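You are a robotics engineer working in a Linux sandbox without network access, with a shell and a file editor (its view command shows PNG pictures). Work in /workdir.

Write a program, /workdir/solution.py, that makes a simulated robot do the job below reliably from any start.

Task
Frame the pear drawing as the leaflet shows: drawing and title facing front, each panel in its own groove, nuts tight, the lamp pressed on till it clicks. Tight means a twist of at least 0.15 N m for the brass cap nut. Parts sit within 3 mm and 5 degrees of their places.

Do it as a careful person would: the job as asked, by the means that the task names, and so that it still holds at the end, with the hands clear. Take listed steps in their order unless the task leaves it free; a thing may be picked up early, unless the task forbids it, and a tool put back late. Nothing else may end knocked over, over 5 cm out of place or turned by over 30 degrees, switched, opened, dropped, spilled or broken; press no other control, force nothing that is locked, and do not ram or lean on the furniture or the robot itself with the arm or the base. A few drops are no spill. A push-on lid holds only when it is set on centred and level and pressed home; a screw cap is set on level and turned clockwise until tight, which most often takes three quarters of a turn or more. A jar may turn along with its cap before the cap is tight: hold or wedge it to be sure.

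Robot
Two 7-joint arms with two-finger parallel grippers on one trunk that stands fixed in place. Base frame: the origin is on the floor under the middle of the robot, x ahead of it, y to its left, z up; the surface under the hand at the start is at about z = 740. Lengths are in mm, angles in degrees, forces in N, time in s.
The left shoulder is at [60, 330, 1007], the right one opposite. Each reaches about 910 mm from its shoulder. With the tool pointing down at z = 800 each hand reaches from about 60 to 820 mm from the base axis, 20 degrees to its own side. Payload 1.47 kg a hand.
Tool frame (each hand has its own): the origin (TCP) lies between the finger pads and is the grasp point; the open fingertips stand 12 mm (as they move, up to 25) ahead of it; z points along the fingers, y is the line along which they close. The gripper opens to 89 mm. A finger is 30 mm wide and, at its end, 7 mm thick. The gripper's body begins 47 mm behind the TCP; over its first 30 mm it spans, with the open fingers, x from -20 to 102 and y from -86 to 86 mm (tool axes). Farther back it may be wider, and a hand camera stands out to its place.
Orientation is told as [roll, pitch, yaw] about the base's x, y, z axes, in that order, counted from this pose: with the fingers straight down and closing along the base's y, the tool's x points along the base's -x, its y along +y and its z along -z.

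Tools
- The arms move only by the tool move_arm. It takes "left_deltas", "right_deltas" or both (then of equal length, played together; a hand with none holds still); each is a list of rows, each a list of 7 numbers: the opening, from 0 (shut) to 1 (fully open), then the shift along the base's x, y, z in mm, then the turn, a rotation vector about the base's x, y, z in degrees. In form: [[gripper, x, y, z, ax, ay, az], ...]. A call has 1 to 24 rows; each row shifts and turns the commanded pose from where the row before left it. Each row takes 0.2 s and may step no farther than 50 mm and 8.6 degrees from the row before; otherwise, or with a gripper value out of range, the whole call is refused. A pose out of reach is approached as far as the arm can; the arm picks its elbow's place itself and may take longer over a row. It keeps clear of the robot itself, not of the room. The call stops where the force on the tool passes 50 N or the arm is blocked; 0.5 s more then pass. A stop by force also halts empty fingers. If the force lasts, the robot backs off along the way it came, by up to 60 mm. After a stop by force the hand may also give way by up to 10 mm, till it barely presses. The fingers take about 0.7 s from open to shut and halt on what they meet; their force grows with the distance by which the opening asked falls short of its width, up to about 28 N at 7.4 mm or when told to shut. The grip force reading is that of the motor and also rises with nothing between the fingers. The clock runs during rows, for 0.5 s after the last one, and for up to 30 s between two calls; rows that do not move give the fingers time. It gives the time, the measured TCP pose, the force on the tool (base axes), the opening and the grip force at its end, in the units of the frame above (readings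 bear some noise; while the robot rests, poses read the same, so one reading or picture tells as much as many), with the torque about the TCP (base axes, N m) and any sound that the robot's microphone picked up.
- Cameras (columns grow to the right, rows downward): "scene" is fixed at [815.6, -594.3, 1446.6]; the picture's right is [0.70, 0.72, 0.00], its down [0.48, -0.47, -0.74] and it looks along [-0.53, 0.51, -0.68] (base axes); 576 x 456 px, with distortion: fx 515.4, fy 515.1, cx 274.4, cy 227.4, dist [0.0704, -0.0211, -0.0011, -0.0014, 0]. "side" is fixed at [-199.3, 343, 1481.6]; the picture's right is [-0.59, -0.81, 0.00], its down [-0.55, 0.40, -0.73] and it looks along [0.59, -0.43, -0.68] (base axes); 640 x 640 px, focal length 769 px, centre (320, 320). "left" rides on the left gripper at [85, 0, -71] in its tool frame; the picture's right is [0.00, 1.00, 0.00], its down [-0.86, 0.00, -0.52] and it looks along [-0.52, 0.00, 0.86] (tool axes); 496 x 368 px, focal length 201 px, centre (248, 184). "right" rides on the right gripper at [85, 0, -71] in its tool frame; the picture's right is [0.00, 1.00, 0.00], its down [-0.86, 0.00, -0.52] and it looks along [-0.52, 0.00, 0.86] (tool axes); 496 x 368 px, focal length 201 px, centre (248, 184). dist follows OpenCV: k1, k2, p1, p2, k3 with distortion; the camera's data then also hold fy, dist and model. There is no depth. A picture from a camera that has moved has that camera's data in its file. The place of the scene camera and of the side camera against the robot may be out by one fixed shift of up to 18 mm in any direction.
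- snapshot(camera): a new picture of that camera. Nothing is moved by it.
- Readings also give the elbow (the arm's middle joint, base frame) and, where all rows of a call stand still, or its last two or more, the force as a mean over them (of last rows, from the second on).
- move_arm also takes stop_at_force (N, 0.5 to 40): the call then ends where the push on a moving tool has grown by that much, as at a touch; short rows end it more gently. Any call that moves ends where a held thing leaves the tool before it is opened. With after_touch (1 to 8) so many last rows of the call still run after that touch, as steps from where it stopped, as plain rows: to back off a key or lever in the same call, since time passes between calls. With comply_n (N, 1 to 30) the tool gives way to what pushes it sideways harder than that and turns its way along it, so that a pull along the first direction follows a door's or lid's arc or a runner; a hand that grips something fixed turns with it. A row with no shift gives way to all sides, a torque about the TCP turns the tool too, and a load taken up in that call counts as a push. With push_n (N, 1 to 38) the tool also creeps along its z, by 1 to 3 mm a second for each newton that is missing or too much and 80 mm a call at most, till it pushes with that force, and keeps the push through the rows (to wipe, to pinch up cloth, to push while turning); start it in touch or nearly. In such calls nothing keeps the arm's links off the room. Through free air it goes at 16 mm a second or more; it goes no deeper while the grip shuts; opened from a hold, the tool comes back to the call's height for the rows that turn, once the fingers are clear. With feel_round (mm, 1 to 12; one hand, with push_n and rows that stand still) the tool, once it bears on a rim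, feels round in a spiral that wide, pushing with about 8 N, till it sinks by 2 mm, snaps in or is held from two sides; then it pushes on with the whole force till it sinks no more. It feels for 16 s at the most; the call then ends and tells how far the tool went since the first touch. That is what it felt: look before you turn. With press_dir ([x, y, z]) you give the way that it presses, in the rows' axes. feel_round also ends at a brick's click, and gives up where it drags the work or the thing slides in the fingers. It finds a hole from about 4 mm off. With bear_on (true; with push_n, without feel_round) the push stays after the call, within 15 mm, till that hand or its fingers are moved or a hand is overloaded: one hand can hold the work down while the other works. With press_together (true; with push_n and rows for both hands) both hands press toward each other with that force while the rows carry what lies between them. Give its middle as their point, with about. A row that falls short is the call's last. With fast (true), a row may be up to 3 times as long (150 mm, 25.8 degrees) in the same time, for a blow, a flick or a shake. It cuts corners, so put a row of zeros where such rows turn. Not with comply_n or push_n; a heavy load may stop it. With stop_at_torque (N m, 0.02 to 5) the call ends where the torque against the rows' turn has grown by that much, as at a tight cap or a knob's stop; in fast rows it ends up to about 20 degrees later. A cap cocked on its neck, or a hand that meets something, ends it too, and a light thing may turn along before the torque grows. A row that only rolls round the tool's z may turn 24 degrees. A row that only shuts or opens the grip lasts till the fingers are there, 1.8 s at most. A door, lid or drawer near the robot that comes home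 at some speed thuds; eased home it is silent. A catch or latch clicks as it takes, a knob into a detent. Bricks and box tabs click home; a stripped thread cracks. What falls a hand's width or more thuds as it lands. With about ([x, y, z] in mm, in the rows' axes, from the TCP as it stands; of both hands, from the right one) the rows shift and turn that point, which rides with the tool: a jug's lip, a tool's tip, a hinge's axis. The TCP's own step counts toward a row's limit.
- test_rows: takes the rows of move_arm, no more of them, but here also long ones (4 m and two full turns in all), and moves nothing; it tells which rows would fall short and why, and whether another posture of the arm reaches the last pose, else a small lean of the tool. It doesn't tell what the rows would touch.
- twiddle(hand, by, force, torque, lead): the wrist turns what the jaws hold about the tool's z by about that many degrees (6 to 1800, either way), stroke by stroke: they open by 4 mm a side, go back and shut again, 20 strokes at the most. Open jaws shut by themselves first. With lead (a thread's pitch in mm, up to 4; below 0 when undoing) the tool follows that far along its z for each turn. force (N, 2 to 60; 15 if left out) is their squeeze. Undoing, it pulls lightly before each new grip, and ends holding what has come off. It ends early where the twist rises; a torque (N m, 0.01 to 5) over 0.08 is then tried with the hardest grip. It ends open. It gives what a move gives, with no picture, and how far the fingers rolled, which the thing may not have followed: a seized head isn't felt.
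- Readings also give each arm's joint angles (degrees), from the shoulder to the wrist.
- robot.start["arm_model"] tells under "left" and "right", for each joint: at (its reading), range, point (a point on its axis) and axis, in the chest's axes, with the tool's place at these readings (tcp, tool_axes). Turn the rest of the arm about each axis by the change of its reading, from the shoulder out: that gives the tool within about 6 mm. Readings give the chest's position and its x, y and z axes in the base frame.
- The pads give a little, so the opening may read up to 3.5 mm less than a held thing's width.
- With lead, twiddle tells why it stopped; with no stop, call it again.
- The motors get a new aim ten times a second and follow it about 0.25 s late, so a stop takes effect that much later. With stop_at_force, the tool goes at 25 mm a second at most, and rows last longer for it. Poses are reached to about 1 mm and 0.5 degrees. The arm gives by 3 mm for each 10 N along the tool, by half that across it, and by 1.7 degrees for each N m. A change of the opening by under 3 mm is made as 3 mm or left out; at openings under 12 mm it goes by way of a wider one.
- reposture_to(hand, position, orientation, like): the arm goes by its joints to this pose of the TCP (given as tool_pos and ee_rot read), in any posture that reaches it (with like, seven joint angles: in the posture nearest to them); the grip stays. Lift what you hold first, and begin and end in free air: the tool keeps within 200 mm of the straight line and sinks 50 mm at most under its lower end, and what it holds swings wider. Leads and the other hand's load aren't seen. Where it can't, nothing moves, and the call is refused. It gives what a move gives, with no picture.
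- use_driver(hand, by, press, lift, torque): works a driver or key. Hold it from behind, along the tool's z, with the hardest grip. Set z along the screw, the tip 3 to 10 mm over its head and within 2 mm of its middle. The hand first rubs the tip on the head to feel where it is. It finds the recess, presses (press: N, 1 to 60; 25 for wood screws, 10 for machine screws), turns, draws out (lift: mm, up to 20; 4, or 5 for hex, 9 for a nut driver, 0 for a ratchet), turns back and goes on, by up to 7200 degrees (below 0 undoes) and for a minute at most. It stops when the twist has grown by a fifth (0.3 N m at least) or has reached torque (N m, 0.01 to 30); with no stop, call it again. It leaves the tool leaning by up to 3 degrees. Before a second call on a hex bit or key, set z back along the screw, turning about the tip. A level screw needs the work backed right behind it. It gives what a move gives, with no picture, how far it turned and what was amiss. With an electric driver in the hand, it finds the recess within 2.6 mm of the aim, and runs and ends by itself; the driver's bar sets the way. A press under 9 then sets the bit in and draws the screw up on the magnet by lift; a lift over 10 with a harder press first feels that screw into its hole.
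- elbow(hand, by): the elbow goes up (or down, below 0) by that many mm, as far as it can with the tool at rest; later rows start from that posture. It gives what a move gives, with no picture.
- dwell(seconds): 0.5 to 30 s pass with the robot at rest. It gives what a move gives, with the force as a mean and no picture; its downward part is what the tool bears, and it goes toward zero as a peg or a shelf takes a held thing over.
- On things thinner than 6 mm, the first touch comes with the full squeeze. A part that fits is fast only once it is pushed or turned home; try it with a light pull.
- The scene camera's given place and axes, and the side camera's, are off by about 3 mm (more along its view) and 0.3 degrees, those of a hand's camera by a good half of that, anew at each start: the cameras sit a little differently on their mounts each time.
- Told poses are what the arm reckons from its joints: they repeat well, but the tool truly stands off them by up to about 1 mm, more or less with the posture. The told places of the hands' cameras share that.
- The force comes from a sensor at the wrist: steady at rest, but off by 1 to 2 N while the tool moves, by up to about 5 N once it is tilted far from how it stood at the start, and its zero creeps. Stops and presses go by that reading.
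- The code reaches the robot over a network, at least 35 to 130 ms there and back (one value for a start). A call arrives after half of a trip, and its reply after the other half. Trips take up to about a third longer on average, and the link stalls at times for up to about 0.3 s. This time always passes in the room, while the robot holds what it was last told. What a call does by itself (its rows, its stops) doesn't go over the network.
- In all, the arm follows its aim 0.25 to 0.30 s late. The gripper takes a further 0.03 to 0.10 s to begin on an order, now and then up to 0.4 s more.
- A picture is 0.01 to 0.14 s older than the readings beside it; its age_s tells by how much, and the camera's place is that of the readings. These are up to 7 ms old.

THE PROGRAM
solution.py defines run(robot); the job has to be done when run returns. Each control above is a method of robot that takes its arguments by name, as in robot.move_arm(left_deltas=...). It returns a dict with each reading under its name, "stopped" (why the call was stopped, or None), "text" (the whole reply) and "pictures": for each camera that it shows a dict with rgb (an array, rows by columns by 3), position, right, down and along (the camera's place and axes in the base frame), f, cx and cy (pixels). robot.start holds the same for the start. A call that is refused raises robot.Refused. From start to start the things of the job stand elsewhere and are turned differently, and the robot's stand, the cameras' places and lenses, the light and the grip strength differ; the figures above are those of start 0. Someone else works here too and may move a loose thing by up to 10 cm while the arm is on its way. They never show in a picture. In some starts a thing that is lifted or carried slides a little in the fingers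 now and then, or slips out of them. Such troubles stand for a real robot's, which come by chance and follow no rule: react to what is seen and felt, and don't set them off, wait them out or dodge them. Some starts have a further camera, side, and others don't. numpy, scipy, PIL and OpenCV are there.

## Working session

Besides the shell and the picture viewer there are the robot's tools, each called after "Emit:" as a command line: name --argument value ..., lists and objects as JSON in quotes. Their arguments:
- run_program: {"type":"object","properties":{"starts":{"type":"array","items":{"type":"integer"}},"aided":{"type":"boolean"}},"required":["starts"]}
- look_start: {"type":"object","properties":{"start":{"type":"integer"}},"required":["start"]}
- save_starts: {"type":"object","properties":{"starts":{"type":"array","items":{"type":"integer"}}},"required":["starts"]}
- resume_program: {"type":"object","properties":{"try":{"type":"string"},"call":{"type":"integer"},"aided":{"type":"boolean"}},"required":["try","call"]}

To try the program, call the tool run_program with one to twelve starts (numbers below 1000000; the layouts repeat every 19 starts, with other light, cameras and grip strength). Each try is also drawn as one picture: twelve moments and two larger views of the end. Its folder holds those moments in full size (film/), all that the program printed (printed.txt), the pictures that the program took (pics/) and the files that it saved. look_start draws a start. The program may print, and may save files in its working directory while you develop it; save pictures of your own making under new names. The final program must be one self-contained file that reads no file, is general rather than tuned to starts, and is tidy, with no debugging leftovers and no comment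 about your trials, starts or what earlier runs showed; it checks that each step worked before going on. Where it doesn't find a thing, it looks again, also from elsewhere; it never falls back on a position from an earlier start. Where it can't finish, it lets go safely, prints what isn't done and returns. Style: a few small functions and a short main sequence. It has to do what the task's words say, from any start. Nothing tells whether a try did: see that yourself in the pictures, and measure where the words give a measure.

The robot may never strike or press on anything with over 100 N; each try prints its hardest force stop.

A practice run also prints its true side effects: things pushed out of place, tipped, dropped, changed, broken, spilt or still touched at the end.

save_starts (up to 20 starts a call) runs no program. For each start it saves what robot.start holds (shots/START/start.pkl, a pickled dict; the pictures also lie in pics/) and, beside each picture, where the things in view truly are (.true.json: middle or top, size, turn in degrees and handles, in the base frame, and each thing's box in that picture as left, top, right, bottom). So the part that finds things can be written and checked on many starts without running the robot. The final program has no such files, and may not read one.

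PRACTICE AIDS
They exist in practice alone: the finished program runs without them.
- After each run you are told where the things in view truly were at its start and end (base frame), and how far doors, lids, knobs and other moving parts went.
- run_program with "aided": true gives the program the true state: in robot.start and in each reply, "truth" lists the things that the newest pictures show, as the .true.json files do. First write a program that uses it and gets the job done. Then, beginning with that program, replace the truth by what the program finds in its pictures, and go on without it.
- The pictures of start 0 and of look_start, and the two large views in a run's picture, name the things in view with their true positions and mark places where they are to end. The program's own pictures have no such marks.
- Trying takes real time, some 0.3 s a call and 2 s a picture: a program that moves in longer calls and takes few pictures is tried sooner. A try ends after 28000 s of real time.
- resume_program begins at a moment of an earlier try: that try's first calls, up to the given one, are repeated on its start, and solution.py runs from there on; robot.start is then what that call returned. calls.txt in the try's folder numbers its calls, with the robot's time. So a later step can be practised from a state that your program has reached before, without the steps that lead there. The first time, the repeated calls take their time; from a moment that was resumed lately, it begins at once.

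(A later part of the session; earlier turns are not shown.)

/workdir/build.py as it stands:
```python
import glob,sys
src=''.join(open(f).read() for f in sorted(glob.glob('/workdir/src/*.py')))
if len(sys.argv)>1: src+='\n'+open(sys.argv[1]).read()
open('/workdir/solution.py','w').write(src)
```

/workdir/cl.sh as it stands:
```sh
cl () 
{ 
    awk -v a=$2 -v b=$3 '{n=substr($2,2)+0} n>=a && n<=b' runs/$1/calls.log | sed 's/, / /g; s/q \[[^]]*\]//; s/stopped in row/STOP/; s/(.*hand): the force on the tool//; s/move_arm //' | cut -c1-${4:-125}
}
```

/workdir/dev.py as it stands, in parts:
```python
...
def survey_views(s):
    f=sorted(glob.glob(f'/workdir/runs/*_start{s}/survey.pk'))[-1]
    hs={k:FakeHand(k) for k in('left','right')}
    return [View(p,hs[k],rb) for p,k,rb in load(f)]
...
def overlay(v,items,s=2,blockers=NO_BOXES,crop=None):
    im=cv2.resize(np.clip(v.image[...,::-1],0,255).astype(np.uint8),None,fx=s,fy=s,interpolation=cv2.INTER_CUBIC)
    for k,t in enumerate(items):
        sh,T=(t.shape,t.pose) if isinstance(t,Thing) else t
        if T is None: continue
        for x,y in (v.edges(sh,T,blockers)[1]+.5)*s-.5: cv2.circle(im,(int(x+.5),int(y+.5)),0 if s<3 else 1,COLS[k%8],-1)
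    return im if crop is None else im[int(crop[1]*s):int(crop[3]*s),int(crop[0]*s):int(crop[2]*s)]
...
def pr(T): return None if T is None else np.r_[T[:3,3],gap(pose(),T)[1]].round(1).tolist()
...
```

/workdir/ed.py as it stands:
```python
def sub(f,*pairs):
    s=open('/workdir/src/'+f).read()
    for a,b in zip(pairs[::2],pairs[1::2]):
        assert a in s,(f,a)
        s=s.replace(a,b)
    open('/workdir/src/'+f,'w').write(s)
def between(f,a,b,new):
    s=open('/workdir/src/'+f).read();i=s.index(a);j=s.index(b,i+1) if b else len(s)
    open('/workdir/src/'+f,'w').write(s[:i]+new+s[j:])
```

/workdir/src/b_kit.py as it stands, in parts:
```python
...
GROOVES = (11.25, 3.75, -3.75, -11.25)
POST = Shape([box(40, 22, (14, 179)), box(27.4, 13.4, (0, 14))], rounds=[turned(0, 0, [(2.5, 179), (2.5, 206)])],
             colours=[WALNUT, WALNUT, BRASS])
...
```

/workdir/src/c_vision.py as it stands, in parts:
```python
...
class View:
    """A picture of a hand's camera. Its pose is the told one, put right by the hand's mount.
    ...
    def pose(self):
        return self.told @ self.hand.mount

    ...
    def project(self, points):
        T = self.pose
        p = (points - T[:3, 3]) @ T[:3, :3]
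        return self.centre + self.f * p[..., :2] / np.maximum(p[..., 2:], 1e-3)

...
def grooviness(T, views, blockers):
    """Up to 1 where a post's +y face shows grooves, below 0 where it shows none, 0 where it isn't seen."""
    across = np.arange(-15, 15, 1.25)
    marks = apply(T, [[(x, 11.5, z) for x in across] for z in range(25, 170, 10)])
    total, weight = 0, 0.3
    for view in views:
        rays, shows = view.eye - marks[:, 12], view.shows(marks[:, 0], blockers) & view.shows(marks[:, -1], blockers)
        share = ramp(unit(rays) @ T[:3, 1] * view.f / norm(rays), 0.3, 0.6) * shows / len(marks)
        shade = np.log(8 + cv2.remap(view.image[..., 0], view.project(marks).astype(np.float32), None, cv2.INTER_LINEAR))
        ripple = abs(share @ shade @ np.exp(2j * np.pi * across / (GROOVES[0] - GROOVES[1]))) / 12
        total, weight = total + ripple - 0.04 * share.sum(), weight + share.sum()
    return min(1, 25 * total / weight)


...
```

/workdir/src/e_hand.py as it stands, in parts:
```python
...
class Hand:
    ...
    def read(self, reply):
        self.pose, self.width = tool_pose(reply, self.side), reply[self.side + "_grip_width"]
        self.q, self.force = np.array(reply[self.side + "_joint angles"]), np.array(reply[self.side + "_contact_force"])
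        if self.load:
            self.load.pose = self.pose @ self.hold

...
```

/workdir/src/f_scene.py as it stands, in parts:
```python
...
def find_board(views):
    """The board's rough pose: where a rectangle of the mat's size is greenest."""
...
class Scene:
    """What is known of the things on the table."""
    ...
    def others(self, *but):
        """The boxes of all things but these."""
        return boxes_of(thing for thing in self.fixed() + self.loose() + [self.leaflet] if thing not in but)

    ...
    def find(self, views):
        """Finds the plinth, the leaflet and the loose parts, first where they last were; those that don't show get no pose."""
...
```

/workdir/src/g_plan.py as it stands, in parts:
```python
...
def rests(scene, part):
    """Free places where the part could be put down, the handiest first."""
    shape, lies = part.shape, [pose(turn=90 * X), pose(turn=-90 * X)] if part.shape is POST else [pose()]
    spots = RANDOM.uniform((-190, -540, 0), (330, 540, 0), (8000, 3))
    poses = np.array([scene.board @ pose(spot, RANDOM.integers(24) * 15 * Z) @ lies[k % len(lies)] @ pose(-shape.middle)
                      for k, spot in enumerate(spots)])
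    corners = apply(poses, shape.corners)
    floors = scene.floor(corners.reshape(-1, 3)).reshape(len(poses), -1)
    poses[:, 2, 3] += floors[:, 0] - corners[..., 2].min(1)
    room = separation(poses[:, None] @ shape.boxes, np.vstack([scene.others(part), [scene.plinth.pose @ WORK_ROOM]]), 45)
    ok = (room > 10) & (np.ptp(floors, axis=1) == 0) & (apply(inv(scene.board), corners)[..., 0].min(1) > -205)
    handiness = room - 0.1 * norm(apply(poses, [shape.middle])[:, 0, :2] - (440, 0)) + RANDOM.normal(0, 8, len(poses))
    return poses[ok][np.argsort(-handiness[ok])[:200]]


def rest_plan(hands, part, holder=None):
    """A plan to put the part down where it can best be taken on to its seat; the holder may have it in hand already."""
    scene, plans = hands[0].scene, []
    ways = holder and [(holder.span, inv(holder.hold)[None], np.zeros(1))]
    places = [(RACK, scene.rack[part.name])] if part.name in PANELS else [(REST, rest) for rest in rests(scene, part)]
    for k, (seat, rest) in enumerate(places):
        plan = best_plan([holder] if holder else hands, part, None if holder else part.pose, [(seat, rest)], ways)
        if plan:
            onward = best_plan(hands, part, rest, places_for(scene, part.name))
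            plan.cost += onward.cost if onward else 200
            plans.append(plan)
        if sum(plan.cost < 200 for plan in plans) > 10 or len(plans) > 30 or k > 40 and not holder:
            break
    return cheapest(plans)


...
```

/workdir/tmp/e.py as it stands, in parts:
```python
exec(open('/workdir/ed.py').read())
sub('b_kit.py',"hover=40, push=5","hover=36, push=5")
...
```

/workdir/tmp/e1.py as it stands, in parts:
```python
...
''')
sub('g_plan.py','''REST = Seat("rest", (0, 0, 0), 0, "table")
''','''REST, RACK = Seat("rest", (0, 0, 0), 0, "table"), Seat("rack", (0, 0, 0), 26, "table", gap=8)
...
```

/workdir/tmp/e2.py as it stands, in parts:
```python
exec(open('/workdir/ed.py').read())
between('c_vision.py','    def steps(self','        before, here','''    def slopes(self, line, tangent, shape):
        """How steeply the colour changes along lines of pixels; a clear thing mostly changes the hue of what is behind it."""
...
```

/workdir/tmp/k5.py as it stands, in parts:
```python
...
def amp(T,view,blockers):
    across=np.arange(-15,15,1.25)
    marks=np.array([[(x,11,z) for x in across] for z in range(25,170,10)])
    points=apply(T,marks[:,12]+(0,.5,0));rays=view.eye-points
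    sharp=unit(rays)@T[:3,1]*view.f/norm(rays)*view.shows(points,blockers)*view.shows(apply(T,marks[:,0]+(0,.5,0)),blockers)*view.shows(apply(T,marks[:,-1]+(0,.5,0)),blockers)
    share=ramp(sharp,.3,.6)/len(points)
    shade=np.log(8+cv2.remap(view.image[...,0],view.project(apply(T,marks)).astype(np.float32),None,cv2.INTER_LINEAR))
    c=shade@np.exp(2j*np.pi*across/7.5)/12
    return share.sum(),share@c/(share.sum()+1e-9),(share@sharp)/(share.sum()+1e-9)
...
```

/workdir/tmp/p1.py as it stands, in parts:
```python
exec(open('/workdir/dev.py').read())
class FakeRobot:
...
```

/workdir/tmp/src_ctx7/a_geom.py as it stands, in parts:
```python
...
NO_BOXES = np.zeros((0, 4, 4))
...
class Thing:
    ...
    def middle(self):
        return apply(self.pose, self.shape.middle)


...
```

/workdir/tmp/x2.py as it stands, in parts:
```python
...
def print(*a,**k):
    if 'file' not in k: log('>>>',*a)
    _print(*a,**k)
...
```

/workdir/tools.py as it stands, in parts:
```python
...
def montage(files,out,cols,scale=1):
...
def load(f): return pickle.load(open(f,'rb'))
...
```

View /workdir/tmp/m1.png

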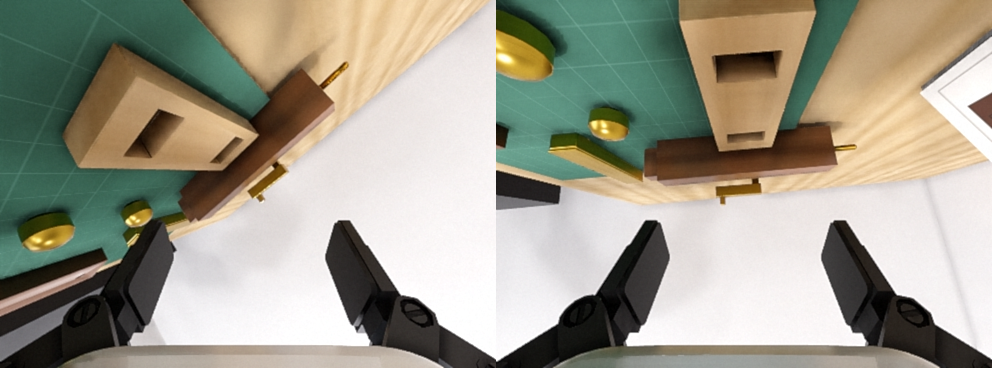

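```bash
cd /workdir && cat > tmp/k9.py <<'E'
exec(open('/workdir/dev.py').read())
import json
run='/workdir/runs/030_start13';st=load(run+'/state26.pk');vs0=survey_views(13);sc=Scene();sc.board=find_board(vs0[:2]);sc.find(vs0)
h=[v.hand for v in vs0 if v.hand.side=='right'][0];ims=[]
print([pr(p.pose) for p in sc.parts[1:3]])
for n in('030','032'):
    j=json.load(open(f'{run}/pics/{n}_right.json'));j['rgb']=cv2.imread(f'{run}/pics/{n}_right.png')[...,::-1].copy()
    v=View(j,h,NO_BOXES);p=min(sc.parts[1:3],key=lambda p:p.middle[2])
    print([round(grooviness(T,[v],sc.others(p)),2) for T in(p.pose,p.pose@pose(turn=180*Z))])
    c=v.project(p.middle);ims.append(overlay(v,[p,sc.holders],3,crop=np.r_[np.maximum(c-(110,110),0),np.maximum(c-(110,110),0)+(220,190)]))
montage(ims,'/workdir/tmp/m1.png',2)
E
python tmp/k9.py
```

```text
[[468.7, -213.0, 766.0, 127.2, -0.2, 127.2], [420.5, -48.1, 746.0, -0.0, 0.0, -113.5]]
[np.float64(0.0), np.float64(0.16)]
[np.float64(0.0), np.float64(0.09)]
```

View /workdir/tmp/m1.png

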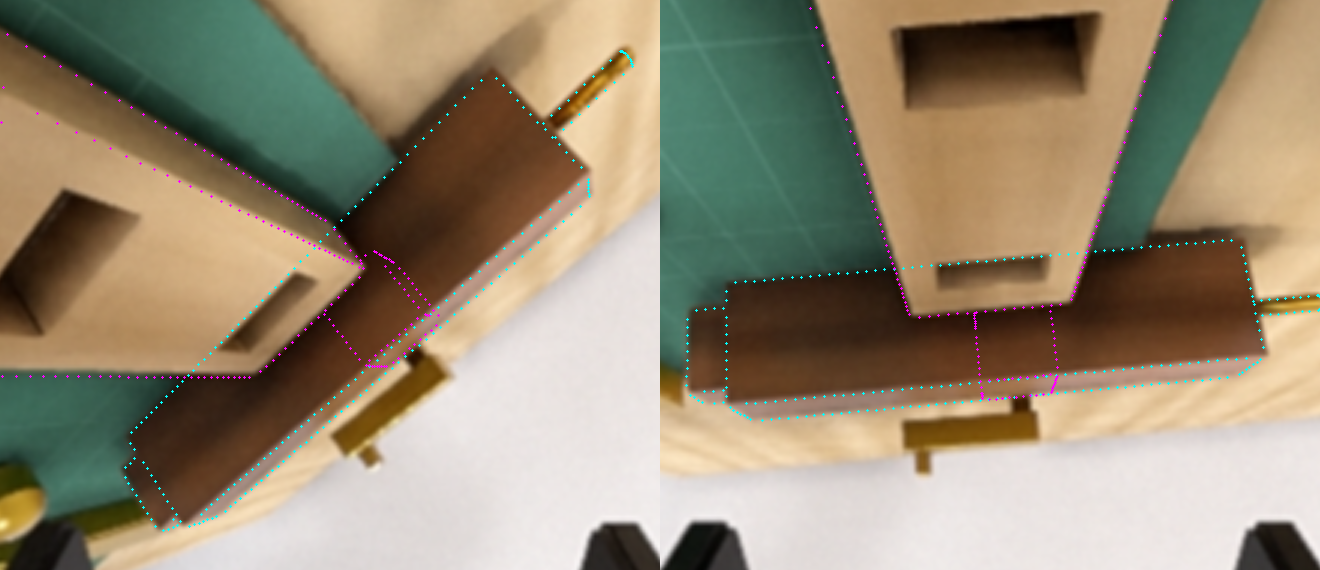

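```bash
cd /workdir && python - <<'E'
exec(open('/workdir/ed.py').read())
sub('c_vision.py','''    total, weight = 0, 0.3
    for view in views:
        rays, shows''','''    wave = np.exp(2j * np.pi * across / (GROOVES[0] - GROOVES[1])) * np.cos(np.pi * across / 30) ** 2 / 6
    total, weight = 0, 0.3
    for view in views:
        rays, shows''','''        ripple = abs(share @ shade @ np.exp(2j * np.pi * across / (GROOVES[0] - GROOVES[1]))) / 12
        total, weight = total + ripple - 0.04 * share.sum(), weight + share.sum()
''','''        total, weight = total + abs(share @ shade @ wave) - 0.04 * share.sum(), weight + share.sum()
''')
sub('g_plan.py','''    shape, lies = part.shape, [pose(turn=90 * X), pose(turn=-90 * X)] if part.shape is POST else [pose()]
''','''    shape, lies = part.shape, [pose(turn=turn * X) for turn in ((0, 90, -90) if part.shape is POST else (0,))]
''','''            plan.cost += onward.cost if onward else 200
''','''            plan.cost += (onward.cost if onward else 200) + 60 * (part.shape is POST and rest[2, 2] > 0.5)
''')
E
sed -i 's|c=shade@np.exp(2j\*np.pi\*across/7.5)/12|c=shade@(np.exp(2j*np.pi*across/7.5)*np.cos(np.pi*across/30)**2)/6|' tmp/k5.py
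export OMP_NUM_THREADS=1 OPENBLAS_NUM_THREADS=1; python tmp/k9.py | tail -2; (python tmp/k5.py 19 21 23 24 26 27 > tmp/o1.txt 2>&1 &  python tmp/k5.py 28 29 31 32 33 37 > tmp/o2.txt 2>&1; wait); python - <<'E'
import pickle,numpy as np
R=np.array(pickle.load(open('/workdir/tmp/gr19.pk','rb'))+pickle.load(open('/workdir/tmp/gr28.pk','rb')))
R=R[R[:,4]!=37]
for side in(0,1):
  for a,b in((.3,.45),(.45,.6),(.6,.9),(.9,3)):
    k=(R[:,0]==side)&(R[:,1]>=a)&(R[:,1]<b)
    if k.any(): print(side,a,b,k.sum(),np.percentile(R[k,2],[0,10,50,90,100]).round(3))
E
```

```text
[np.float64(0.0), np.float64(-0.56)]
[np.float64(0.0), np.float64(-0.57)]
0 0.3 0.45 9 [0.014 0.028 0.103 0.193 0.289]
0 0.45 0.6 13 [0.104 0.114 0.158 0.513 0.537]
0 0.6 0.9 14 [0.494 0.501 0.6   0.852 0.881]
0 0.9 3 39 [0.131 0.157 0.582 0.766 0.82 ]
1 0.3 0.45 22 [0.    0.001 0.001 0.002 0.003]
1 0.45 0.6 30 [0.001 0.001 0.004 0.009 0.014]
1 0.6 0.9 10 [0.002 0.002 0.004 0.004 0.004]
1 0.9 3 70 [0.001 0.002 0.004 0.007 0.01 ]
```

```bash
cd /workdir && python - <<'E'
exec(open('/workdir/ed.py').read())
sub('c_vision.py','0.3, 0.6) * shows','0.35, 0.6) * shows','- 0.04 * share.sum()','- 0.03 * share.sum()','min(1, 25 * total / weight)','min(1, 30 * total / weight)')
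E
for s in 19 21 23 24 26 27 28 29 31 32 33 37; do grep -H "left the tool\|slipped" runs/028_start$s/log.txt | cut -c6-190; done; . ./cl.sh; cl 028_start29 29 40 130; echo; cl 028_start29 108 118 130; grep -l "left the tool" runs/02[5-7]*/log.txt
```

```text
028_start21/log.txt:  1101 #601    ! right move_arm [460.9, -44.8, 830.2] [0.1, 0.1, 0.4] [-0.03, 0.05, 0.02] stopped in row 18 (right hand): the held thing left the tool; the commanded
028_start21/log.txt:  1101 #601 >>> Trouble: the title slipped out of the fingers
028_start29/log.txt:    70 #30    ! right move_arm [255.1, 148.9, 803.1] [0.3, -0.5, 0.2] [0.07, 0.07, 0.02] stopped in row 7 (right hand): the held thing left the tool; the commanded p
028_start29/log.txt:    70 #30 >>> Trouble: the short rail slipped out of the fingers
028_start29/log.txt:   227 #112    ! right move_arm [434.1, -361.3, 806.4] [-0.5, -0.7, 0.6] [0.1, -0.08, 0.0] stopped in row 7 (right hand): the held thing left the tool; the commanded
028_start29/log.txt:   227 #112 >>> Trouble: the post slipped out of the fingers
    70 #30 r 7 20 [255.1 148.9 803.1] [13.4 0.0 -90.3] F [0.3 -0.5 0.2] M [0.07 0.07 0.02] w 0.0  STOP 7 (right hand): the held th
    72 #31 l 5  [350.0 294.0 1076.7] [-4.5 5.2 -30.3] F [0.5 0.0 -0.1] M [0.0 0.08 0.01] w 88.8   
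    76 #33 r 14  [236.1 -77.7 1055.4] [18.3 30.5 -110.4] F [0.0 -0.3 1.1] M [0.0 0.08 0.03] w 0.0   
    81 #35 r 20  [230.7 -428.2 1078.3] [-20.3 7.3 87.0] F [0.1 -0.3 -0.1] M [0.05 0.04 0.0] w 0.0   
    84 #37 r 11  [395.5 -193.1 1059.8] [-6.4 20.2 147.7] F [0.5 -0.4 0.5] M [0.08 0.1 0.02] w 0.0   
    87 #39 r 10  [548.2 -411.0 1080.0] [2.2 4.5 120.2] F [0.1 -0.1 0.4] M [0.01 0.01 0.0] w 0.0   

   222 #108 r 3  [432.8 -361.3 802.4] [0.0 0.0 67.1] F [-0.1 -0.6 0.5] M [0.08 -0.03 0.0] w 52.4   
   224 #109 r 6 8 [433.7 -361.2 775.5] [0.0 0.0 67.1] F [0.0 -0.5 0.3] M [0.07 -0.01 0.0] w 52.4   
   225 #110 r 1  [433.8 -361.5 776.7] [-0.1 0.0 67.1] F [-0.4 -0.6 0.6] M [0.17 -0.06 0.01] w 40.0   
   227 #112 r 7 20 [434.1 -361.3 806.4] [-0.3 -0.1 67.1] F [-0.5 -0.7 0.6] M [0.1 -0.08 0.0] w 0.0  STOP 7 (right hand): the held 
   232 #113 l 22  [302.7 298.8 1074.5] [14.0 9.1 -87.5] F [0.1 -0.1 0.0] M [0.02 0.01 0.0] w 88.8   
   236 #115 l 16  [216.5 -90.3 1055.0] [19.7 31.6 -109.2] F [-0.4 -0.3 0.6] M [0.0 -0.03 -0.03] w 88.8   
   238 #117 r reposture_to 0  [402.4 -474.7 819.5] [-6.2 3.6 71.2] F [-0.1 -0.3 0.5] M [0.06 -0.02 0.0] w 0.0   
   240 #118 r reposture_to 0  [301.4 -490.9 1041.3] [0.6 11.8 21.1] F [-0.2 -0.8 -0.2] M [0.12 -0.03 -0.03] w 0.0   
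runs/027_start1/log.txt
```

```bash
cd /workdir
python build.py tmp/logged.py; export OMP_NUM_THREADS=1 OPENBLAS_NUM_THREADS=1; (timeout 560 python dry.py 16 2>&1 | tail -5 & timeout 560 python dry.py 18 2>&1 | tail -5; wait); grep -h ">>>\|refused" /tmp/dry16/log.txt /tmp/dry18/log.txt | cut -c1-170; python -m pyflakes solution.py 2>/dev/null | head
```

```text
The drawing is framed.
18 clock 1030 calls 437
The drawing is framed.
16 clock 993 calls 430
   993 #430 >>> The drawing is framed.
  1030 #437 >>> The drawing is framed.
```

Emit:
run_program --starts '[39,41,44,49,53,54,55,56,51,38,40,47]'

```text
start 39: the program ran to its end; ended at 1082 s after 477 calls; force stops 0; side effects: none; picture: runs/031_start39/film.png
truly, at the start (base frame, mm): short bottom rail middle [622.0, 78.0, 753.0], turned 88.0 degrees; grooved post middle [637.0, -34.0, 764.0], turned -34.0 degrees; grooved post middle [375.0, -366.0, 757.0], turned 121.0 degrees; clear pane middle [523.0, 290.0, 824.0], turned -90.0 degrees; window mount middle [437.0, 290.0, 824.0], turned -90.0 degrees; pear drawing middle [478.0, 290.0, 824.0], turned -90.0 degrees; backing board middle [568.0, 290.0, 824.0], turned -90.0 degrees; long top rail middle [370.0, -140.0, 767.0], turned -90.0 degrees; lamp arm middle [555.0, -350.0, 778.0], turned -90.0 degrees; title plate middle [360.0, 295.0, 763.0], turned -90.0 degrees; brass cap nut middle [454.0, -184.0, 756.0], turned -109.0 degrees; brass cap nut middle [470.0, -255.0, 756.0], turned -90.0 degrees; picture lamp middle [420.0, -330.0, 754.0], turned -90.0 degrees; frame plinth middle [500.0, 5.0, 762.0], turned -90.0 degrees; green parts board middle [465.0, 5.0, 758.0], turned -90.0 degrees; framing leaflet middle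 [795.0, 50.0, 873.0], turned -97.0 degrees
truly, at the end (base frame, mm): short bottom rail middle [505.0, 5.0, 776.0], turned 90.0 degrees; grooved post middle [505.0, 111.0, 857.0], turned -91.0 degrees; grooved post middle [505.0, -101.0, 857.0], turned 89.0 degrees; clear pane middle [494.0, 5.0, 858.0], turned -90.0 degrees; window mount middle [501.0, 5.0, 858.0], turned -90.0 degrees; pear drawing middle [509.0, 5.0, 858.0], turned -90.0 degrees; backing board middle [516.0, 5.0, 858.0], turned -90.0 degrees; long top rail middle [505.0, 4.0, 954.0], turned -90.0 degrees; lamp arm middle [485.0, 5.0, 978.0], turned -90.0 degrees; title plate middle [469.0, 6.0, 774.0], turned -90.0 degrees; brass cap nut middle [505.0, 111.0, 959.0], turned -74.0 degrees; brass cap nut middle [505.0, -101.0, 959.0], turned -85.0 degrees; picture lamp middle [465.0, 5.0, 1005.0], turned -87.0 degrees
The drawing is framed.

start 41: the program ran to its end; ended at 1535 s after 738 calls; force stops 0; side effects: none; picture: runs/031_start41/film.png
truly, at the start (base frame, mm): short bottom rail middle [304.0, 138.0, 754.0], turned 80.0 degrees; grooved post middle [576.0, 40.0, 756.0], turned -180.0 degrees; grooved post middle [415.0, -94.0, 778.0], turned -91.0 degrees; clear pane middle [473.0, 390.0, 824.0], turned -90.0 degrees; window mount middle [387.0, 390.0, 824.0], turned -90.0 degrees; pear drawing middle [428.0, 390.0, 824.0], turned -90.0 degrees; backing board middle [518.0, 390.0, 824.0], turned -90.0 degrees; long top rail middle [307.0, -120.0, 767.0], turned -90.0 degrees; lamp arm middle [505.0, -250.0, 778.0], turned -90.0 degrees; title plate middle [310.0, 395.0, 763.0], turned -90.0 degrees; picture lamp middle [370.0, -230.0, 754.0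], turned -90.0 degrees; frame plinth middle [450.0, 105.0, 762.0], turned -90.0 degrees; green parts board middle [415.0, 105.0, 758.0], turned -90.0 degrees; framing leaflet middle [738.0, 69.0, 873.0], turned -105.0 degrees
truly, at the end (base frame, mm): short bottom rail middle [454.0, 105.0, 776.0], turned 90.0 degrees; grooved post middle [455.0, -1.0, 857.0], turned 89.0 degrees; grooved post middle [454.0, 211.0, 857.0], turned -91.0 degrees; clear pane middle [443.0, 105.0, 858.0], turned -90.0 degrees; window mount middle [451.0, 105.0, 858.0], turned -90.0 degrees; pear drawing middle [458.0, 105.0, 858.0], turned -90.0 degrees; backing board middle [466.0, 105.0, 858.0], turned -90.0 degrees; long top rail middle [454.0, 105.0, 954.0], turned -90.0 degrees; lamp arm middle [434.0, 105.0, 978.0], turned -90.0 degrees; title plate middle [418.0, 105.0, 774.0], turned -91.0 degrees; brass cap nut middle [455.0, 0.0, 959.0], turned 10.0 degrees; brass cap nut middle [454.0, 210.0, 959.0], turned -68.0 degrees; picture lamp middle [415.0, 105.0, 1005.0], turned -91.0 degrees
Trouble: the fingers missed the post
Trouble: the fingers missed the post
Trouble: the fingers missed the post
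Trouble: the fingers missed the post
Trouble: the fingers missed the post
Trouble: the post doesn't go into its seat
The drawing is framed.

start 44: the program ran to its end; ended at 1180 s after 536 calls; force stops 0; side effects: none; picture: runs/031_start44/film.png
truly, at the start (base frame, mm): short bottom rail middle [370.0, 115.0, 754.0], turned -90.0 degrees; grooved post middle [609.0, -210.0, 849.0], turned -11.0 degrees; grooved post middle [325.0, -337.0, 757.0], turned -83.0 degrees; clear pane middle [523.0, 290.0, 824.0], turned -90.0 degrees; window mount middle [437.0, 290.0, 824.0], turned -90.0 degrees; pear drawing middle [478.0, 290.0, 824.0], turned -90.0 degrees; backing board middle [568.0, 290.0, 824.0], turned -90.0 degrees; long top rail middle [348.0, -168.0, 767.0], turned 102.0 degrees; lamp arm middle [555.0, -350.0, 778.0], turned -90.0 degrees; title plate middle [360.0, 295.0, 763.0], turned -90.0 degrees; brass cap nut middle [460.0, -207.0, 756.0], turned -80.0 degrees; brass cap nut middle [470.0, -255.0, 756.0], turned -90.0 degrees; picture lamp middle [420.0, -330.0, 754.0], turned -90.0 degrees; frame plinth middle [500.0, 5.0, 762.0], turned -90.0 degrees; green parts board middle [465.0, 5.0, 758.0], turned -90.0 degrees; framing leaflet middle [803.0, 4.0, 873.0], turned -105.0 degrees
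truly, at the end (base frame, mm): short bottom rail middle [505.0, 5.0, 776.0], turned -90.0 degrees; grooved post middle [505.0, 111.0, 857.0], turned -91.0 degrees; grooved post middle [506.0, -101.0, 857.0], turned 89.0 degrees; clear pane middle [494.0, 4.0, 858.0], turned -90.0 degrees; window mount middle [502.0, 5.0, 858.0], turned -90.0 degrees; pear drawing middle [509.0, 5.0, 858.0], turned -90.0 degrees; backing board middle [517.0, 4.0, 858.0], turned -90.0 degrees; long top rail middle [505.0, 6.0, 954.0], turned 90.0 degrees; lamp arm middle [485.0, 6.0, 978.0], turned -90.0 degrees; title plate middle [469.0, 4.0, 774.0], turned -90.0 degrees; brass cap nut middle [506.0, -101.0, 959.0], turned -101.0 degrees; brass cap nut middle [505.0, 111.0, 959.0], turned -88.0 degrees; picture lamp middle [466.0, 6.0, 1005.0], turned -89.0 degrees
Trouble: the title isn't in its slot
The drawing is framed.

start 49: the program ran to its end; ended at 1185 s after 517 calls; force stops 0; side effects: none; picture: runs/031_start49/film.png
truly, at the start (base frame, mm): short bottom rail middle [320.0, 115.0, 754.0], turned -90.0 degrees; grooved post middle [578.0, -51.0, 755.0], turned -180.0 degrees; grooved post middle [372.0, -248.0, 766.0], turned -127.0 degrees; clear pane middle [473.0, 290.0, 824.0], turned -90.0 degrees; window mount middle [387.0, 290.0, 824.0], turned -90.0 degrees; pear drawing middle [428.0, 290.0, 824.0], turned -90.0 degrees; backing board middle [518.0, 290.0, 824.0], turned -90.0 degrees; long top rail middle [288.0, -367.0, 767.0], turned -105.0 degrees; lamp arm middle [505.0, -350.0, 778.0], turned -90.0 degrees; title plate middle [310.0, 295.0, 763.0], turned -90.0 degrees; brass cap nut middle [413.0, -176.0, 756.0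], turned -126.0 degrees; brass cap nut middle [421.0, -254.0, 756.0], turned -90.0 degrees; picture lamp middle [370.0, -330.0, 754.0], turned -90.0 degrees; frame plinth middle [450.0, 5.0, 762.0], turned -90.0 degrees; framing leaflet middle [710.0, 64.0, 873.0], turned -91.0 degrees; green parts board middle [415.0, 5.0, 758.0], turned -90.0 degrees
truly, at the end (base frame, mm): short bottom rail middle [455.0, 5.0, 776.0], turned -90.0 degrees; grooved post middle [455.0, 111.0, 857.0], turned -91.0 degrees; grooved post middle [455.0, -101.0, 857.0], turned 89.0 degrees; clear pane middle [444.0, 6.0, 858.0], turned -90.0 degrees; window mount middle [451.0, 6.0, 858.0], turned -90.0 degrees; pear drawing middle [459.0, 5.0, 858.0], turned -90.0 degrees; backing board middle [466.0, 5.0, 858.0], turned -90.0 degrees; long top rail middle [454.0, 5.0, 954.0], turned -90.0 degrees; lamp arm middle [434.0, 5.0, 978.0], turned -90.0 degrees; title plate middle [419.0, 6.0, 774.0], turned -90.0 degrees; brass cap nut middle [455.0, 111.0, 959.0], turned -120.0 degrees; brass cap nut middle [455.0, -101.0, 959.0], turned -85.0 degrees; picture lamp middle [415.0, 5.0, 1005.0], turned -89.0 degrees
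Trouble: the right hand didn't get through: stopped in row 6 (right hand): the held thing left the tool; the commanded pose is now the measured one
The drawing is framed.

start 53: the program ran to its end; ended at 887 s after 509 calls; force stops 0; side effects: none; picture: runs/031_start53/film.png
truly, at the start (base frame, mm): short bottom rail middle [270.0, 65.0, 754.0], turned -90.0 degrees; grooved post middle [538.0, -95.0, 755.0], turned -180.0 degrees; grooved post middle [607.0, -375.0, 752.0], turned 169.0 degrees; clear pane middle [423.0, 240.0, 824.0], turned -90.0 degrees; window mount middle [337.0, 240.0, 824.0], turned -90.0 degrees; pear drawing middle [378.0, 240.0, 824.0], turned -90.0 degrees; backing board middle [468.0, 240.0, 824.0], turned -90.0 degrees; long top rail middle [239.0, -192.0, 767.0], turned 88.0 degrees; lamp arm middle [455.0, -400.0, 778.0], turned -90.0 degrees; title plate middle [260.0, 245.0, 763.0], turned -90.0 degrees; brass cap nut middle [356.0, -252.0, 756.0], turned -47.0 degrees; brass cap nut middle [370.0, -305.0, 756.0], turned -90.0 degrees; picture lamp middle [320.0, -380.0, 754.0], turned -90.0 degrees; frame plinth middle [400.0, -45.0, 762.0], turned -90.0 degrees; framing leaflet middle [673.0, -114.0, 873.0], turned -100.0 degrees; green parts board middle [365.0, -45.0, 758.0], turned -90.0 degrees
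truly, at the end (base frame, mm): short bottom rail middle [405.0, -45.0, 776.0], turned -90.0 degrees; grooved post middle [405.0, 61.0, 857.0], turned -90.0 degrees; grooved post middle [405.0, -151.0, 857.0], turned 90.0 degrees; clear pane middle [425.0, 240.0, 824.0], turned -90.0 degrees; window mount middle [248.0, -72.0, 757.0], turned -78.0 degrees; pear drawing middle [409.0, -44.0, 858.0], turned -90.0 degrees; backing board middle [416.0, -46.0, 858.0], turned -90.0 degrees; long top rail middle [239.0, -192.0, 767.0], turned 88.0 degrees; lamp arm middle [455.0, -400.0, 778.0], turned -90.0 degrees; title plate middle [260.0, 245.0, 763.0], turned -90.0 degrees; brass cap nut middle [356.0, -252.0, 756.0], turned -47.0 degrees; brass cap nut middle [370.0, -305.0, 756.0], turned -90.0 degrees; picture lamp middle [320.0, -380.0, 754.0], turned -90.0 degrees
Trouble: the window mount slipped out of the fingers
Trouble: the fingers missed the window mount
Trouble: the fingers missed the window mount
Trouble: the fingers missed the window mount
Trouble: the fingers missed the window mount
Trouble: the fingers missed the window mount
Trouble: the fingers missed the window mount
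Trouble: the fingers missed the window mount
Trouble: the fingers missed the window mount
Trouble: the fingers missed the window mount
Not done: window mount, clear pane, long rail, nut, nut, lamp arm, lamp, title

start 54: the program ran to its end; ended at 1223 s after 555 calls; force stops 0; side effects: none; picture: runs/031_start54/film.png
truly, at the start (base frame, mm): short bottom rail middle [249.0, 25.0, 754.0], turned -80.0 degrees; grooved post middle [465.0, -255.0, 853.0], turned -90.0 degrees; grooved post middle [477.0, -373.0, 766.0], turned -92.0 degrees; clear pane middle [423.0, 240.0, 824.0], turned -90.0 degrees; window mount middle [337.0, 240.0, 824.0], turned -90.0 degrees; pear drawing middle [378.0, 240.0, 824.0], turned -90.0 degrees; backing board middle [468.0, 240.0, 824.0], turned -90.0 degrees; long top rail middle [234.0, -264.0, 767.0], turned 107.0 degrees; lamp arm middle [455.0, -400.0, 778.0], turned -90.0 degrees; title plate middle [260.0, 245.0, 763.0], turned -90.0 degrees; brass cap nut middle [389.0, -245.0, 756.0], turned 150.0 degrees; brass cap nut middle [370.0, -305.0, 756.0], turned -90.0 degrees; picture lamp middle [322.0, -363.0, 754.0], turned 91.0 degrees; framing leaflet middle [687.0, -80.0, 873.0], turned -89.0 degrees; frame plinth middle [400.0, -45.0, 762.0], turned -90.0 degrees; green parts board middle [365.0, -45.0, 758.0], turned -90.0 degrees
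truly, at the end (base frame, mm): short bottom rail middle [405.0, -45.0, 776.0], turned -90.0 degrees; grooved post middle [405.0, -151.0, 857.0], turned 89.0 degrees; grooved post middle [405.0, 61.0, 857.0], turned -91.0 degrees; clear pane middle [394.0, -45.0, 858.0], turned -90.0 degrees; window mount middle [401.0, -46.0, 858.0], turned -90.0 degrees; pear drawing middle [409.0, -46.0, 858.0], turned -90.0 degrees; backing board middle [416.0, -46.0, 858.0], turned -90.0 degrees; long top rail middle [405.0, -45.0, 954.0], turned 90.0 degrees; lamp arm middle [385.0, -44.0, 978.0], turned -90.0 degrees; title plate middle [369.0, -45.0, 774.0], turned -90.0 degrees; brass cap nut middle [405.0, 61.0, 959.0], turned 163.0 degrees; brass cap nut middle [405.0, -151.0, 959.0], turned -85.0 degrees; picture lamp middle [366.0, -44.0, 1005.0], turned 91.0 degrees
Trouble: the fingers met something on their way to the short rail
Trouble: the post is no longer where it was
The drawing is framed.

start 55: the program ran to its end; ended at 1282 s after 725 calls; force stops 0; side effects: none; picture: runs/031_start55/film.png
truly, at the start (base frame, mm): short bottom rail middle [359.0, 15.0, 753.0], turned 99.0 degrees; grooved post middle [658.0, -153.0, 757.0], turned -165.0 degrees; grooved post middle [390.0, -457.0, 849.0], turned 155.0 degrees; clear pane middle [573.0, 190.0, 824.0], turned -90.0 degrees; window mount middle [487.0, 190.0, 824.0], turned -90.0 degrees; pear drawing middle [528.0, 190.0, 824.0], turned -90.0 degrees; backing board middle [618.0, 190.0, 824.0], turned -90.0 degrees; long top rail middle [400.0, -295.0, 767.0], turned 78.0 degrees; lamp arm middle [605.0, -450.0, 778.0], turned -90.0 degrees; title plate middle [410.0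, 195.0, 763.0], turned -90.0 degrees; brass cap nut middle [520.0, -295.0, 756.0], turned -90.0 degrees; brass cap nut middle [521.0, -372.0, 756.0], turned -143.0 degrees; picture lamp middle [470.0, -430.0, 754.0], turned -90.0 degrees; frame plinth middle [550.0, -95.0, 762.0], turned -90.0 degrees; green parts board middle [515.0, -95.0, 758.0], turned -90.0 degrees; framing leaflet middle [833.0, -145.0, 873.0], turned -102.0 degrees
truly, at the end (base frame, mm): short bottom rail middle [555.0, -95.0, 776.0], turned 90.0 degrees; grooved post middle [560.0, -199.0, 871.0], turned 91.0 degrees; grooved post middle [559.0, 16.0, 859.0], turned -90.0 degrees; clear pane middle [548.0, -91.0, 860.0], turned -90.0 degrees; window mount middle [556.0, -91.0, 860.0], turned -90.0 degrees; pear drawing middle [563.0, -91.0, 860.0], turned -90.0 degrees; backing board middle [571.0, -91.0, 860.0], turned -90.0 degrees; long top rail middle [564.0, -85.0, 962.0], turned 90.0 degrees; lamp arm middle [605.0, -450.0, 778.0], turned -90.0 degrees; title plate middle [410.0, 195.0, 763.0], turned -90.0 degrees; brass cap nut middle [564.0, 22.0, 961.0], turned -60.0 degrees; brass cap nut middle [494.0, 51.0, 756.0], turned -76.0 degrees; picture lamp middle [470.0, -430.0, 754.0], turned -90.0 degrees
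Trouble: the nut doesn't go into its seat
Trouble: the fingers missed the nut
Trouble: the nut slipped out of the fingers
Trouble: the nut doesn't go into its seat
Trouble: no hand can take the nut
Trouble: no hand can take the nut
Trouble: no hand can take the nut
Trouble: no hand can take the nut
Trouble: no hand can take the nut
Trouble: no hand can take the nut
Not done: nut, lamp arm, lamp, title

start 56: the program ran to its end; ended at 912 s after 469 calls; force stops 0; side effects: none; picture: runs/031_start56/film.png
truly, at the start (base frame, mm): short bottom rail middle [475.0, 238.0, 754.0], turned -90.0 degrees; grooved post middle [682.0, -171.0, 849.0], turned 146.0 degrees; grooved post middle [720.0, -321.0, 766.0], turned 95.0 degrees; clear pane middle [673.0, 290.0, 824.0], turned -90.0 degrees; window mount middle [587.0, 290.0, 824.0], turned -90.0 degrees; pear drawing middle [628.0, 290.0, 824.0], turned -90.0 degrees; backing board middle [718.0, 290.0, 824.0], turned -90.0 degrees; long top rail middle [520.0, -140.0, 767.0], turned -90.0 degrees; lamp arm middle [705.0, -351.0, 778.0], turned -87.0 degrees; title plate middle [510.0, 295.0, 763.0], turned -90.0 degrees; brass cap nut middle [620.0, -195.0, 756.0], turned -90.0 degrees; brass cap nut middle [620.0, -255.0, 756.0], turned -90.0 degrees; picture lamp middle [591.0, -337.0, 754.0], turned 100.0 degrees; frame plinth middle [650.0, 5.0, 762.0], turned -90.0 degrees; green parts board middle [615.0, 5.0, 758.0], turned -90.0 degrees
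truly, at the end (base frame, mm): short bottom rail middle [655.0, 4.0, 776.0], turned -90.0 degrees; grooved post middle [656.0, -133.0, 861.0], turned 90.0 degrees; grooved post middle [655.0, 111.0, 857.0], turned -90.0 degrees; clear pane middle [675.0, 290.0, 824.0], turned -90.0 degrees; window mount middle [643.0, -48.0, 904.0], turned -92.0 degrees; pear drawing middle [659.0, 1.0, 858.0], turned -90.0 degrees; backing board middle [666.0, 5.0, 858.0], turned -90.0 degrees; long top rail middle [520.0, -140.0, 767.0], turned -90.0 degrees; lamp arm middle [705.0, -350.0, 778.0], turned -90.0 degrees; title plate middle [510.0, 295.0, 763.0], turned -90.0 degrees; brass cap nut middle [620.0, -195.0, 756.0], turned -90.0 degrees; brass cap nut middle [620.0, -255.0, 756.0], turned -90.0 degrees; picture lamp middle [591.0, -337.0, 754.0], turned 100.0 degrees
Trouble: the window mount doesn't go home
Trouble: the fingers missed the window mount
Trouble: the fingers missed the window mount
Trouble: the fingers missed the window mount
Trouble: the fingers missed the window mount
Trouble: the fingers missed the window mount
Trouble: the fingers missed the window mount
Trouble: the fingers missed the window mount
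Trouble: the fingers missed the window mount
Trouble: the fingers missed the window mount
Not done: window mount, clear pane, long rail, nut, nut, lamp arm, lamp, title

start 51: the program ran to its end; ended at 1642 s after 858 calls; force stops 0; side effects: none; picture: runs/031_start51/film.png
truly, at the start (base frame, mm): short bottom rail middle [596.0, 179.0, 754.0], turned -102.0 degrees; grooved post middle [421.0, -48.0, 849.0], turned 155.0 degrees; grooved post middle [572.0, -213.0, 766.0], turned -90.0 degrees; clear pane middle [523.0, 390.0, 824.0], turned -90.0 degrees; window mount middle [437.0, 390.0, 824.0], turned -90.0 degrees; pear drawing middle [478.0, 390.0, 824.0], turned -90.0 degrees; backing board middle [568.0, 390.0, 824.0], turned -90.0 degrees; long top rail middle [370.0, -40.0, 767.0], turned -90.0 degrees; lamp arm middle [555.0, -251.0, 778.0], turned -89.0 degrees; title plate middle [360.0, 395.0, 763.0], turned -90.0 degrees; brass cap nut middle [470.0, -95.0, 756.0], turned -90.0 degrees; brass cap nut middle [470.0, -155.0, 756.0], turned -90.0 degrees; picture lamp middle [420.0, -230.0, 754.0], turned -90.0 degrees; frame plinth middle [500.0, 105.0, 762.0], turned -90.0 degrees; green parts board middle [465.0, 105.0, 758.0], turned -90.0 degrees; framing leaflet middle [799.0, 46.0, 873.0], turned -90.0 degrees
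truly, at the end (base frame, mm): short bottom rail middle [505.0, 105.0, 776.0], turned -90.0 degrees; grooved post middle [505.0, -1.0, 857.0], turned 89.0 degrees; grooved post middle [505.0, 211.0, 857.0], turned -91.0 degrees; clear pane middle [494.0, 105.0, 858.0], turned -90.0 degrees; window mount middle [502.0, 105.0, 858.0], turned -90.0 degrees; pear drawing middle [509.0, 104.0, 858.0], turned -90.0 degrees; backing board middle [517.0, 104.0, 858.0], turned -90.0 degrees; long top rail middle [505.0, 106.0, 954.0], turned -90.0 degrees; lamp arm middle [485.0, 106.0, 978.0], turned -90.0 degrees; title plate middle [469.0, 105.0, 774.0], turned -90.0 degrees; brass cap nut middle [505.0, 211.0, 959.0], turned -90.0 degrees; brass cap nut middle [505.0, -1.0, 959.0], turned -115.0 degrees; picture lamp middle [466.0, 106.0, 1005.0], turned -91.0 degrees
Trouble: the short rail slipped out of the fingers
Trouble: the clear pane slipped out of the fingers
Trouble: the clear pane doesn't go into its seat
Trouble: the clear pane doesn't go into its seat
The drawing is framed.

start 38: the program ran to its end; ended at 1227 s after 530 calls; force stops 0; side effects: none; picture: runs/031_start38/film.png
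truly, at the start (base frame, mm): short bottom rail middle [213.0, -72.0, 754.0], turned -90.0 degrees; grooved post middle [253.0, -424.0, 757.0], turned 179.0 degrees; grooved post middle [548.0, -137.0, 751.0], turned -164.0 degrees; clear pane middle [423.0, 190.0, 824.0], turned -90.0 degrees; window mount middle [337.0, 190.0, 824.0], turned -90.0 degrees; pear drawing middle [378.0, 190.0, 824.0], turned -90.0 degrees; backing board middle [468.0, 190.0, 824.0], turned -90.0 degrees; long top rail middle [270.0, -240.0, 767.0], turned -90.0 degrees; lamp arm middle [455.0, -450.0, 778.0], turned -90.0 degrees; title plate middle [260.0, 195.0, 763.0], turned -90.0 degrees; brass cap nut middle [370.0, -295.0, 756.0], turned -90.0 degrees; brass cap nut middle [371.0, -335.0, 756.0], turned 113.0 degrees; picture lamp middle [347.0, -432.0, 754.0], turned -56.0 degrees; frame plinth middle [400.0, -95.0, 762.0], turned -90.0 degrees; green parts board middle [365.0, -95.0, 758.0], turned -90.0 degrees; framing leaflet middle [692.0, -107.0, 873.0], turned -78.0 degrees
truly, at the end (base frame, mm): short bottom rail middle [405.0, -95.0, 776.0], turned -90.0 degrees; grooved post middle [405.0, -200.0, 857.0], turned 90.0 degrees; grooved post middle [405.0, 11.0, 857.0], turned -91.0 degrees; clear pane middle [394.0, -94.0, 858.0], turned -90.0 degrees; window mount middle [401.0, -94.0, 858.0], turned -90.0 degrees; pear drawing middle [409.0, -94.0, 858.0], turned -90.0 degrees; backing board middle [416.0, -94.0, 858.0], turned -90.0 degrees; long top rail middle [405.0, -95.0, 954.0], turned -90.0 degrees; lamp arm middle [385.0, -95.0, 978.0], turned -90.0 degrees; title plate middle [369.0, -94.0, 774.0], turned -90.0 degrees; brass cap nut middle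 [405.0, -200.0, 959.0], turned -115.0 degrees; brass cap nut middle [405.0, 11.0, 959.0], turned 147.0 degrees; picture lamp middle [365.0, -95.0, 1005.0], turned 93.0 degrees
Trouble: the fingers missed the nut
Trouble: the nut slipped out of the fingers
The drawing is framed.

start 40: the program ran to its end; ended at 1082 s after 480 calls; force stops 0; side effects: none; picture: runs/031_start40/film.png
truly, at the start (base frame, mm): short bottom rail middle [305.0, 217.0, 753.0], turned 83.0 degrees; grooved post middle [595.0, -227.0, 779.0], turned 179.0 degrees; grooved post middle [611.0, -249.0, 757.0], turned -4.0 degrees; clear pane middle [523.0, 240.0, 824.0], turned -90.0 degrees; window mount middle [437.0, 240.0, 824.0], turned -90.0 degrees; pear drawing middle [478.0, 240.0, 824.0], turned -90.0 degrees; backing board middle [568.0, 240.0, 824.0], turned -90.0 degrees; long top rail middle [370.0, -190.0, 767.0], turned -90.0 degrees; lamp arm middle [555.0, -400.0, 778.0], turned -90.0 degrees; title plate middle [360.0, 245.0, 763.0], turned -90.0 degrees; brass cap nut middle [470.0, -245.0, 756.0], turned -90.0 degrees; brass cap nut middle [470.0, -305.0, 756.0], turned -90.0 degrees; picture lamp middle [448.0, -366.0, 754.0], turned -158.0 degrees; frame plinth middle [500.0, -45.0, 762.0], turned -90.0 degrees; green parts board middle [465.0, -45.0, 758.0], turned -90.0 degrees
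truly, at the end (base frame, mm): short bottom rail middle [505.0, -45.0, 776.0], turned 90.0 degrees; grooved post middle [505.0, -151.0, 857.0], turned 89.0 degrees; grooved post middle [505.0, 61.0, 857.0], turned -91.0 degrees; clear pane middle [494.0, -46.0, 858.0], turned -90.0 degrees; window mount middle [502.0, -45.0, 858.0], turned -90.0 degrees; pear drawing middle [509.0, -45.0, 858.0], turned -90.0 degrees; backing board middle [517.0, -46.0, 858.0], turned -90.0 degrees; long top rail middle [505.0, -45.0, 954.0], turned -90.0 degrees; lamp arm middle [485.0, -45.0, 978.0], turned -90.0 degrees; title plate middle [470.0, -46.0, 774.0], turned -90.0 degrees; brass cap nut middle [505.0, 60.0, 959.0], turned -83.0 degrees; brass cap nut middle [505.0, -151.0, 959.0], turned -87.0 degrees; picture lamp middle [466.0, -45.0, 1005.0], turned -89.0 degrees
Trouble: the fingers missed the lamp
The drawing is framed.

start 47: the program ran to its end; ended at 1071 s after 459 calls; force stops 0; side effects: none; picture: runs/031_start47/film.png
truly, at the start (base frame, mm): short bottom rail middle [246.0, 42.0, 754.0], turned -109.0 degrees; grooved post middle [592.0, -297.0, 815.0], turned 54.0 degrees; grooved post middle [591.0, -223.0, 816.0], turned -174.0 degrees; clear pane middle [423.0, 240.0, 824.0], turned -90.0 degrees; window mount middle [337.0, 240.0, 824.0], turned -90.0 degrees; pear drawing middle [378.0, 240.0, 824.0], turned -90.0 degrees; backing board middle [468.0, 240.0, 824.0], turned -90.0 degrees; long top rail middle [266.0, -342.0, 767.0], turned -88.0 degrees; lamp arm middle [455.0, -400.0, 778.0], turned -90.0 degrees; title plate middle [260.0, 245.0, 763.0], turned -90.0 degrees; brass cap nut middle [370.0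, -245.0, 756.0], turned -90.0 degrees; brass cap nut middle [370.0, -305.0, 756.0], turned -90.0 degrees; picture lamp middle [320.0, -380.0, 754.0], turned -90.0 degrees; framing leaflet middle [675.0, -87.0, 873.0], turned -86.0 degrees; frame plinth middle [400.0, -45.0, 762.0], turned -90.0 degrees; green parts board middle [365.0, -45.0, 758.0], turned -90.0 degrees
truly, at the end (base frame, mm): short bottom rail middle [405.0, -45.0, 776.0], turned -90.0 degrees; grooved post middle [405.0, -151.0, 857.0], turned 89.0 degrees; grooved post middle [405.0, 61.0, 857.0], turned -91.0 degrees; clear pane middle [394.0, -45.0, 858.0], turned -90.0 degrees; window mount middle [401.0, -45.0, 858.0], turned -90.0 degrees; pear drawing middle [409.0, -45.0, 858.0], turned -90.0 degrees; backing board middle [416.0, -45.0, 858.0], turned -90.0 degrees; long top rail middle [405.0, -44.0, 954.0], turned -90.0 degrees; lamp arm middle [385.0, -44.0, 978.0], turned -90.0 degrees; title plate middle [369.0, -45.0, 774.0], turned -90.0 degrees; brass cap nut middle [405.0, 61.0, 959.0], turned -77.0 degrees; brass cap nut middle [405.0, -151.0, 959.0], turned -80.0 degrees; picture lamp middle [366.0, -44.0, 1005.0], turned -90.0 degrees
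The drawing is framed.
```

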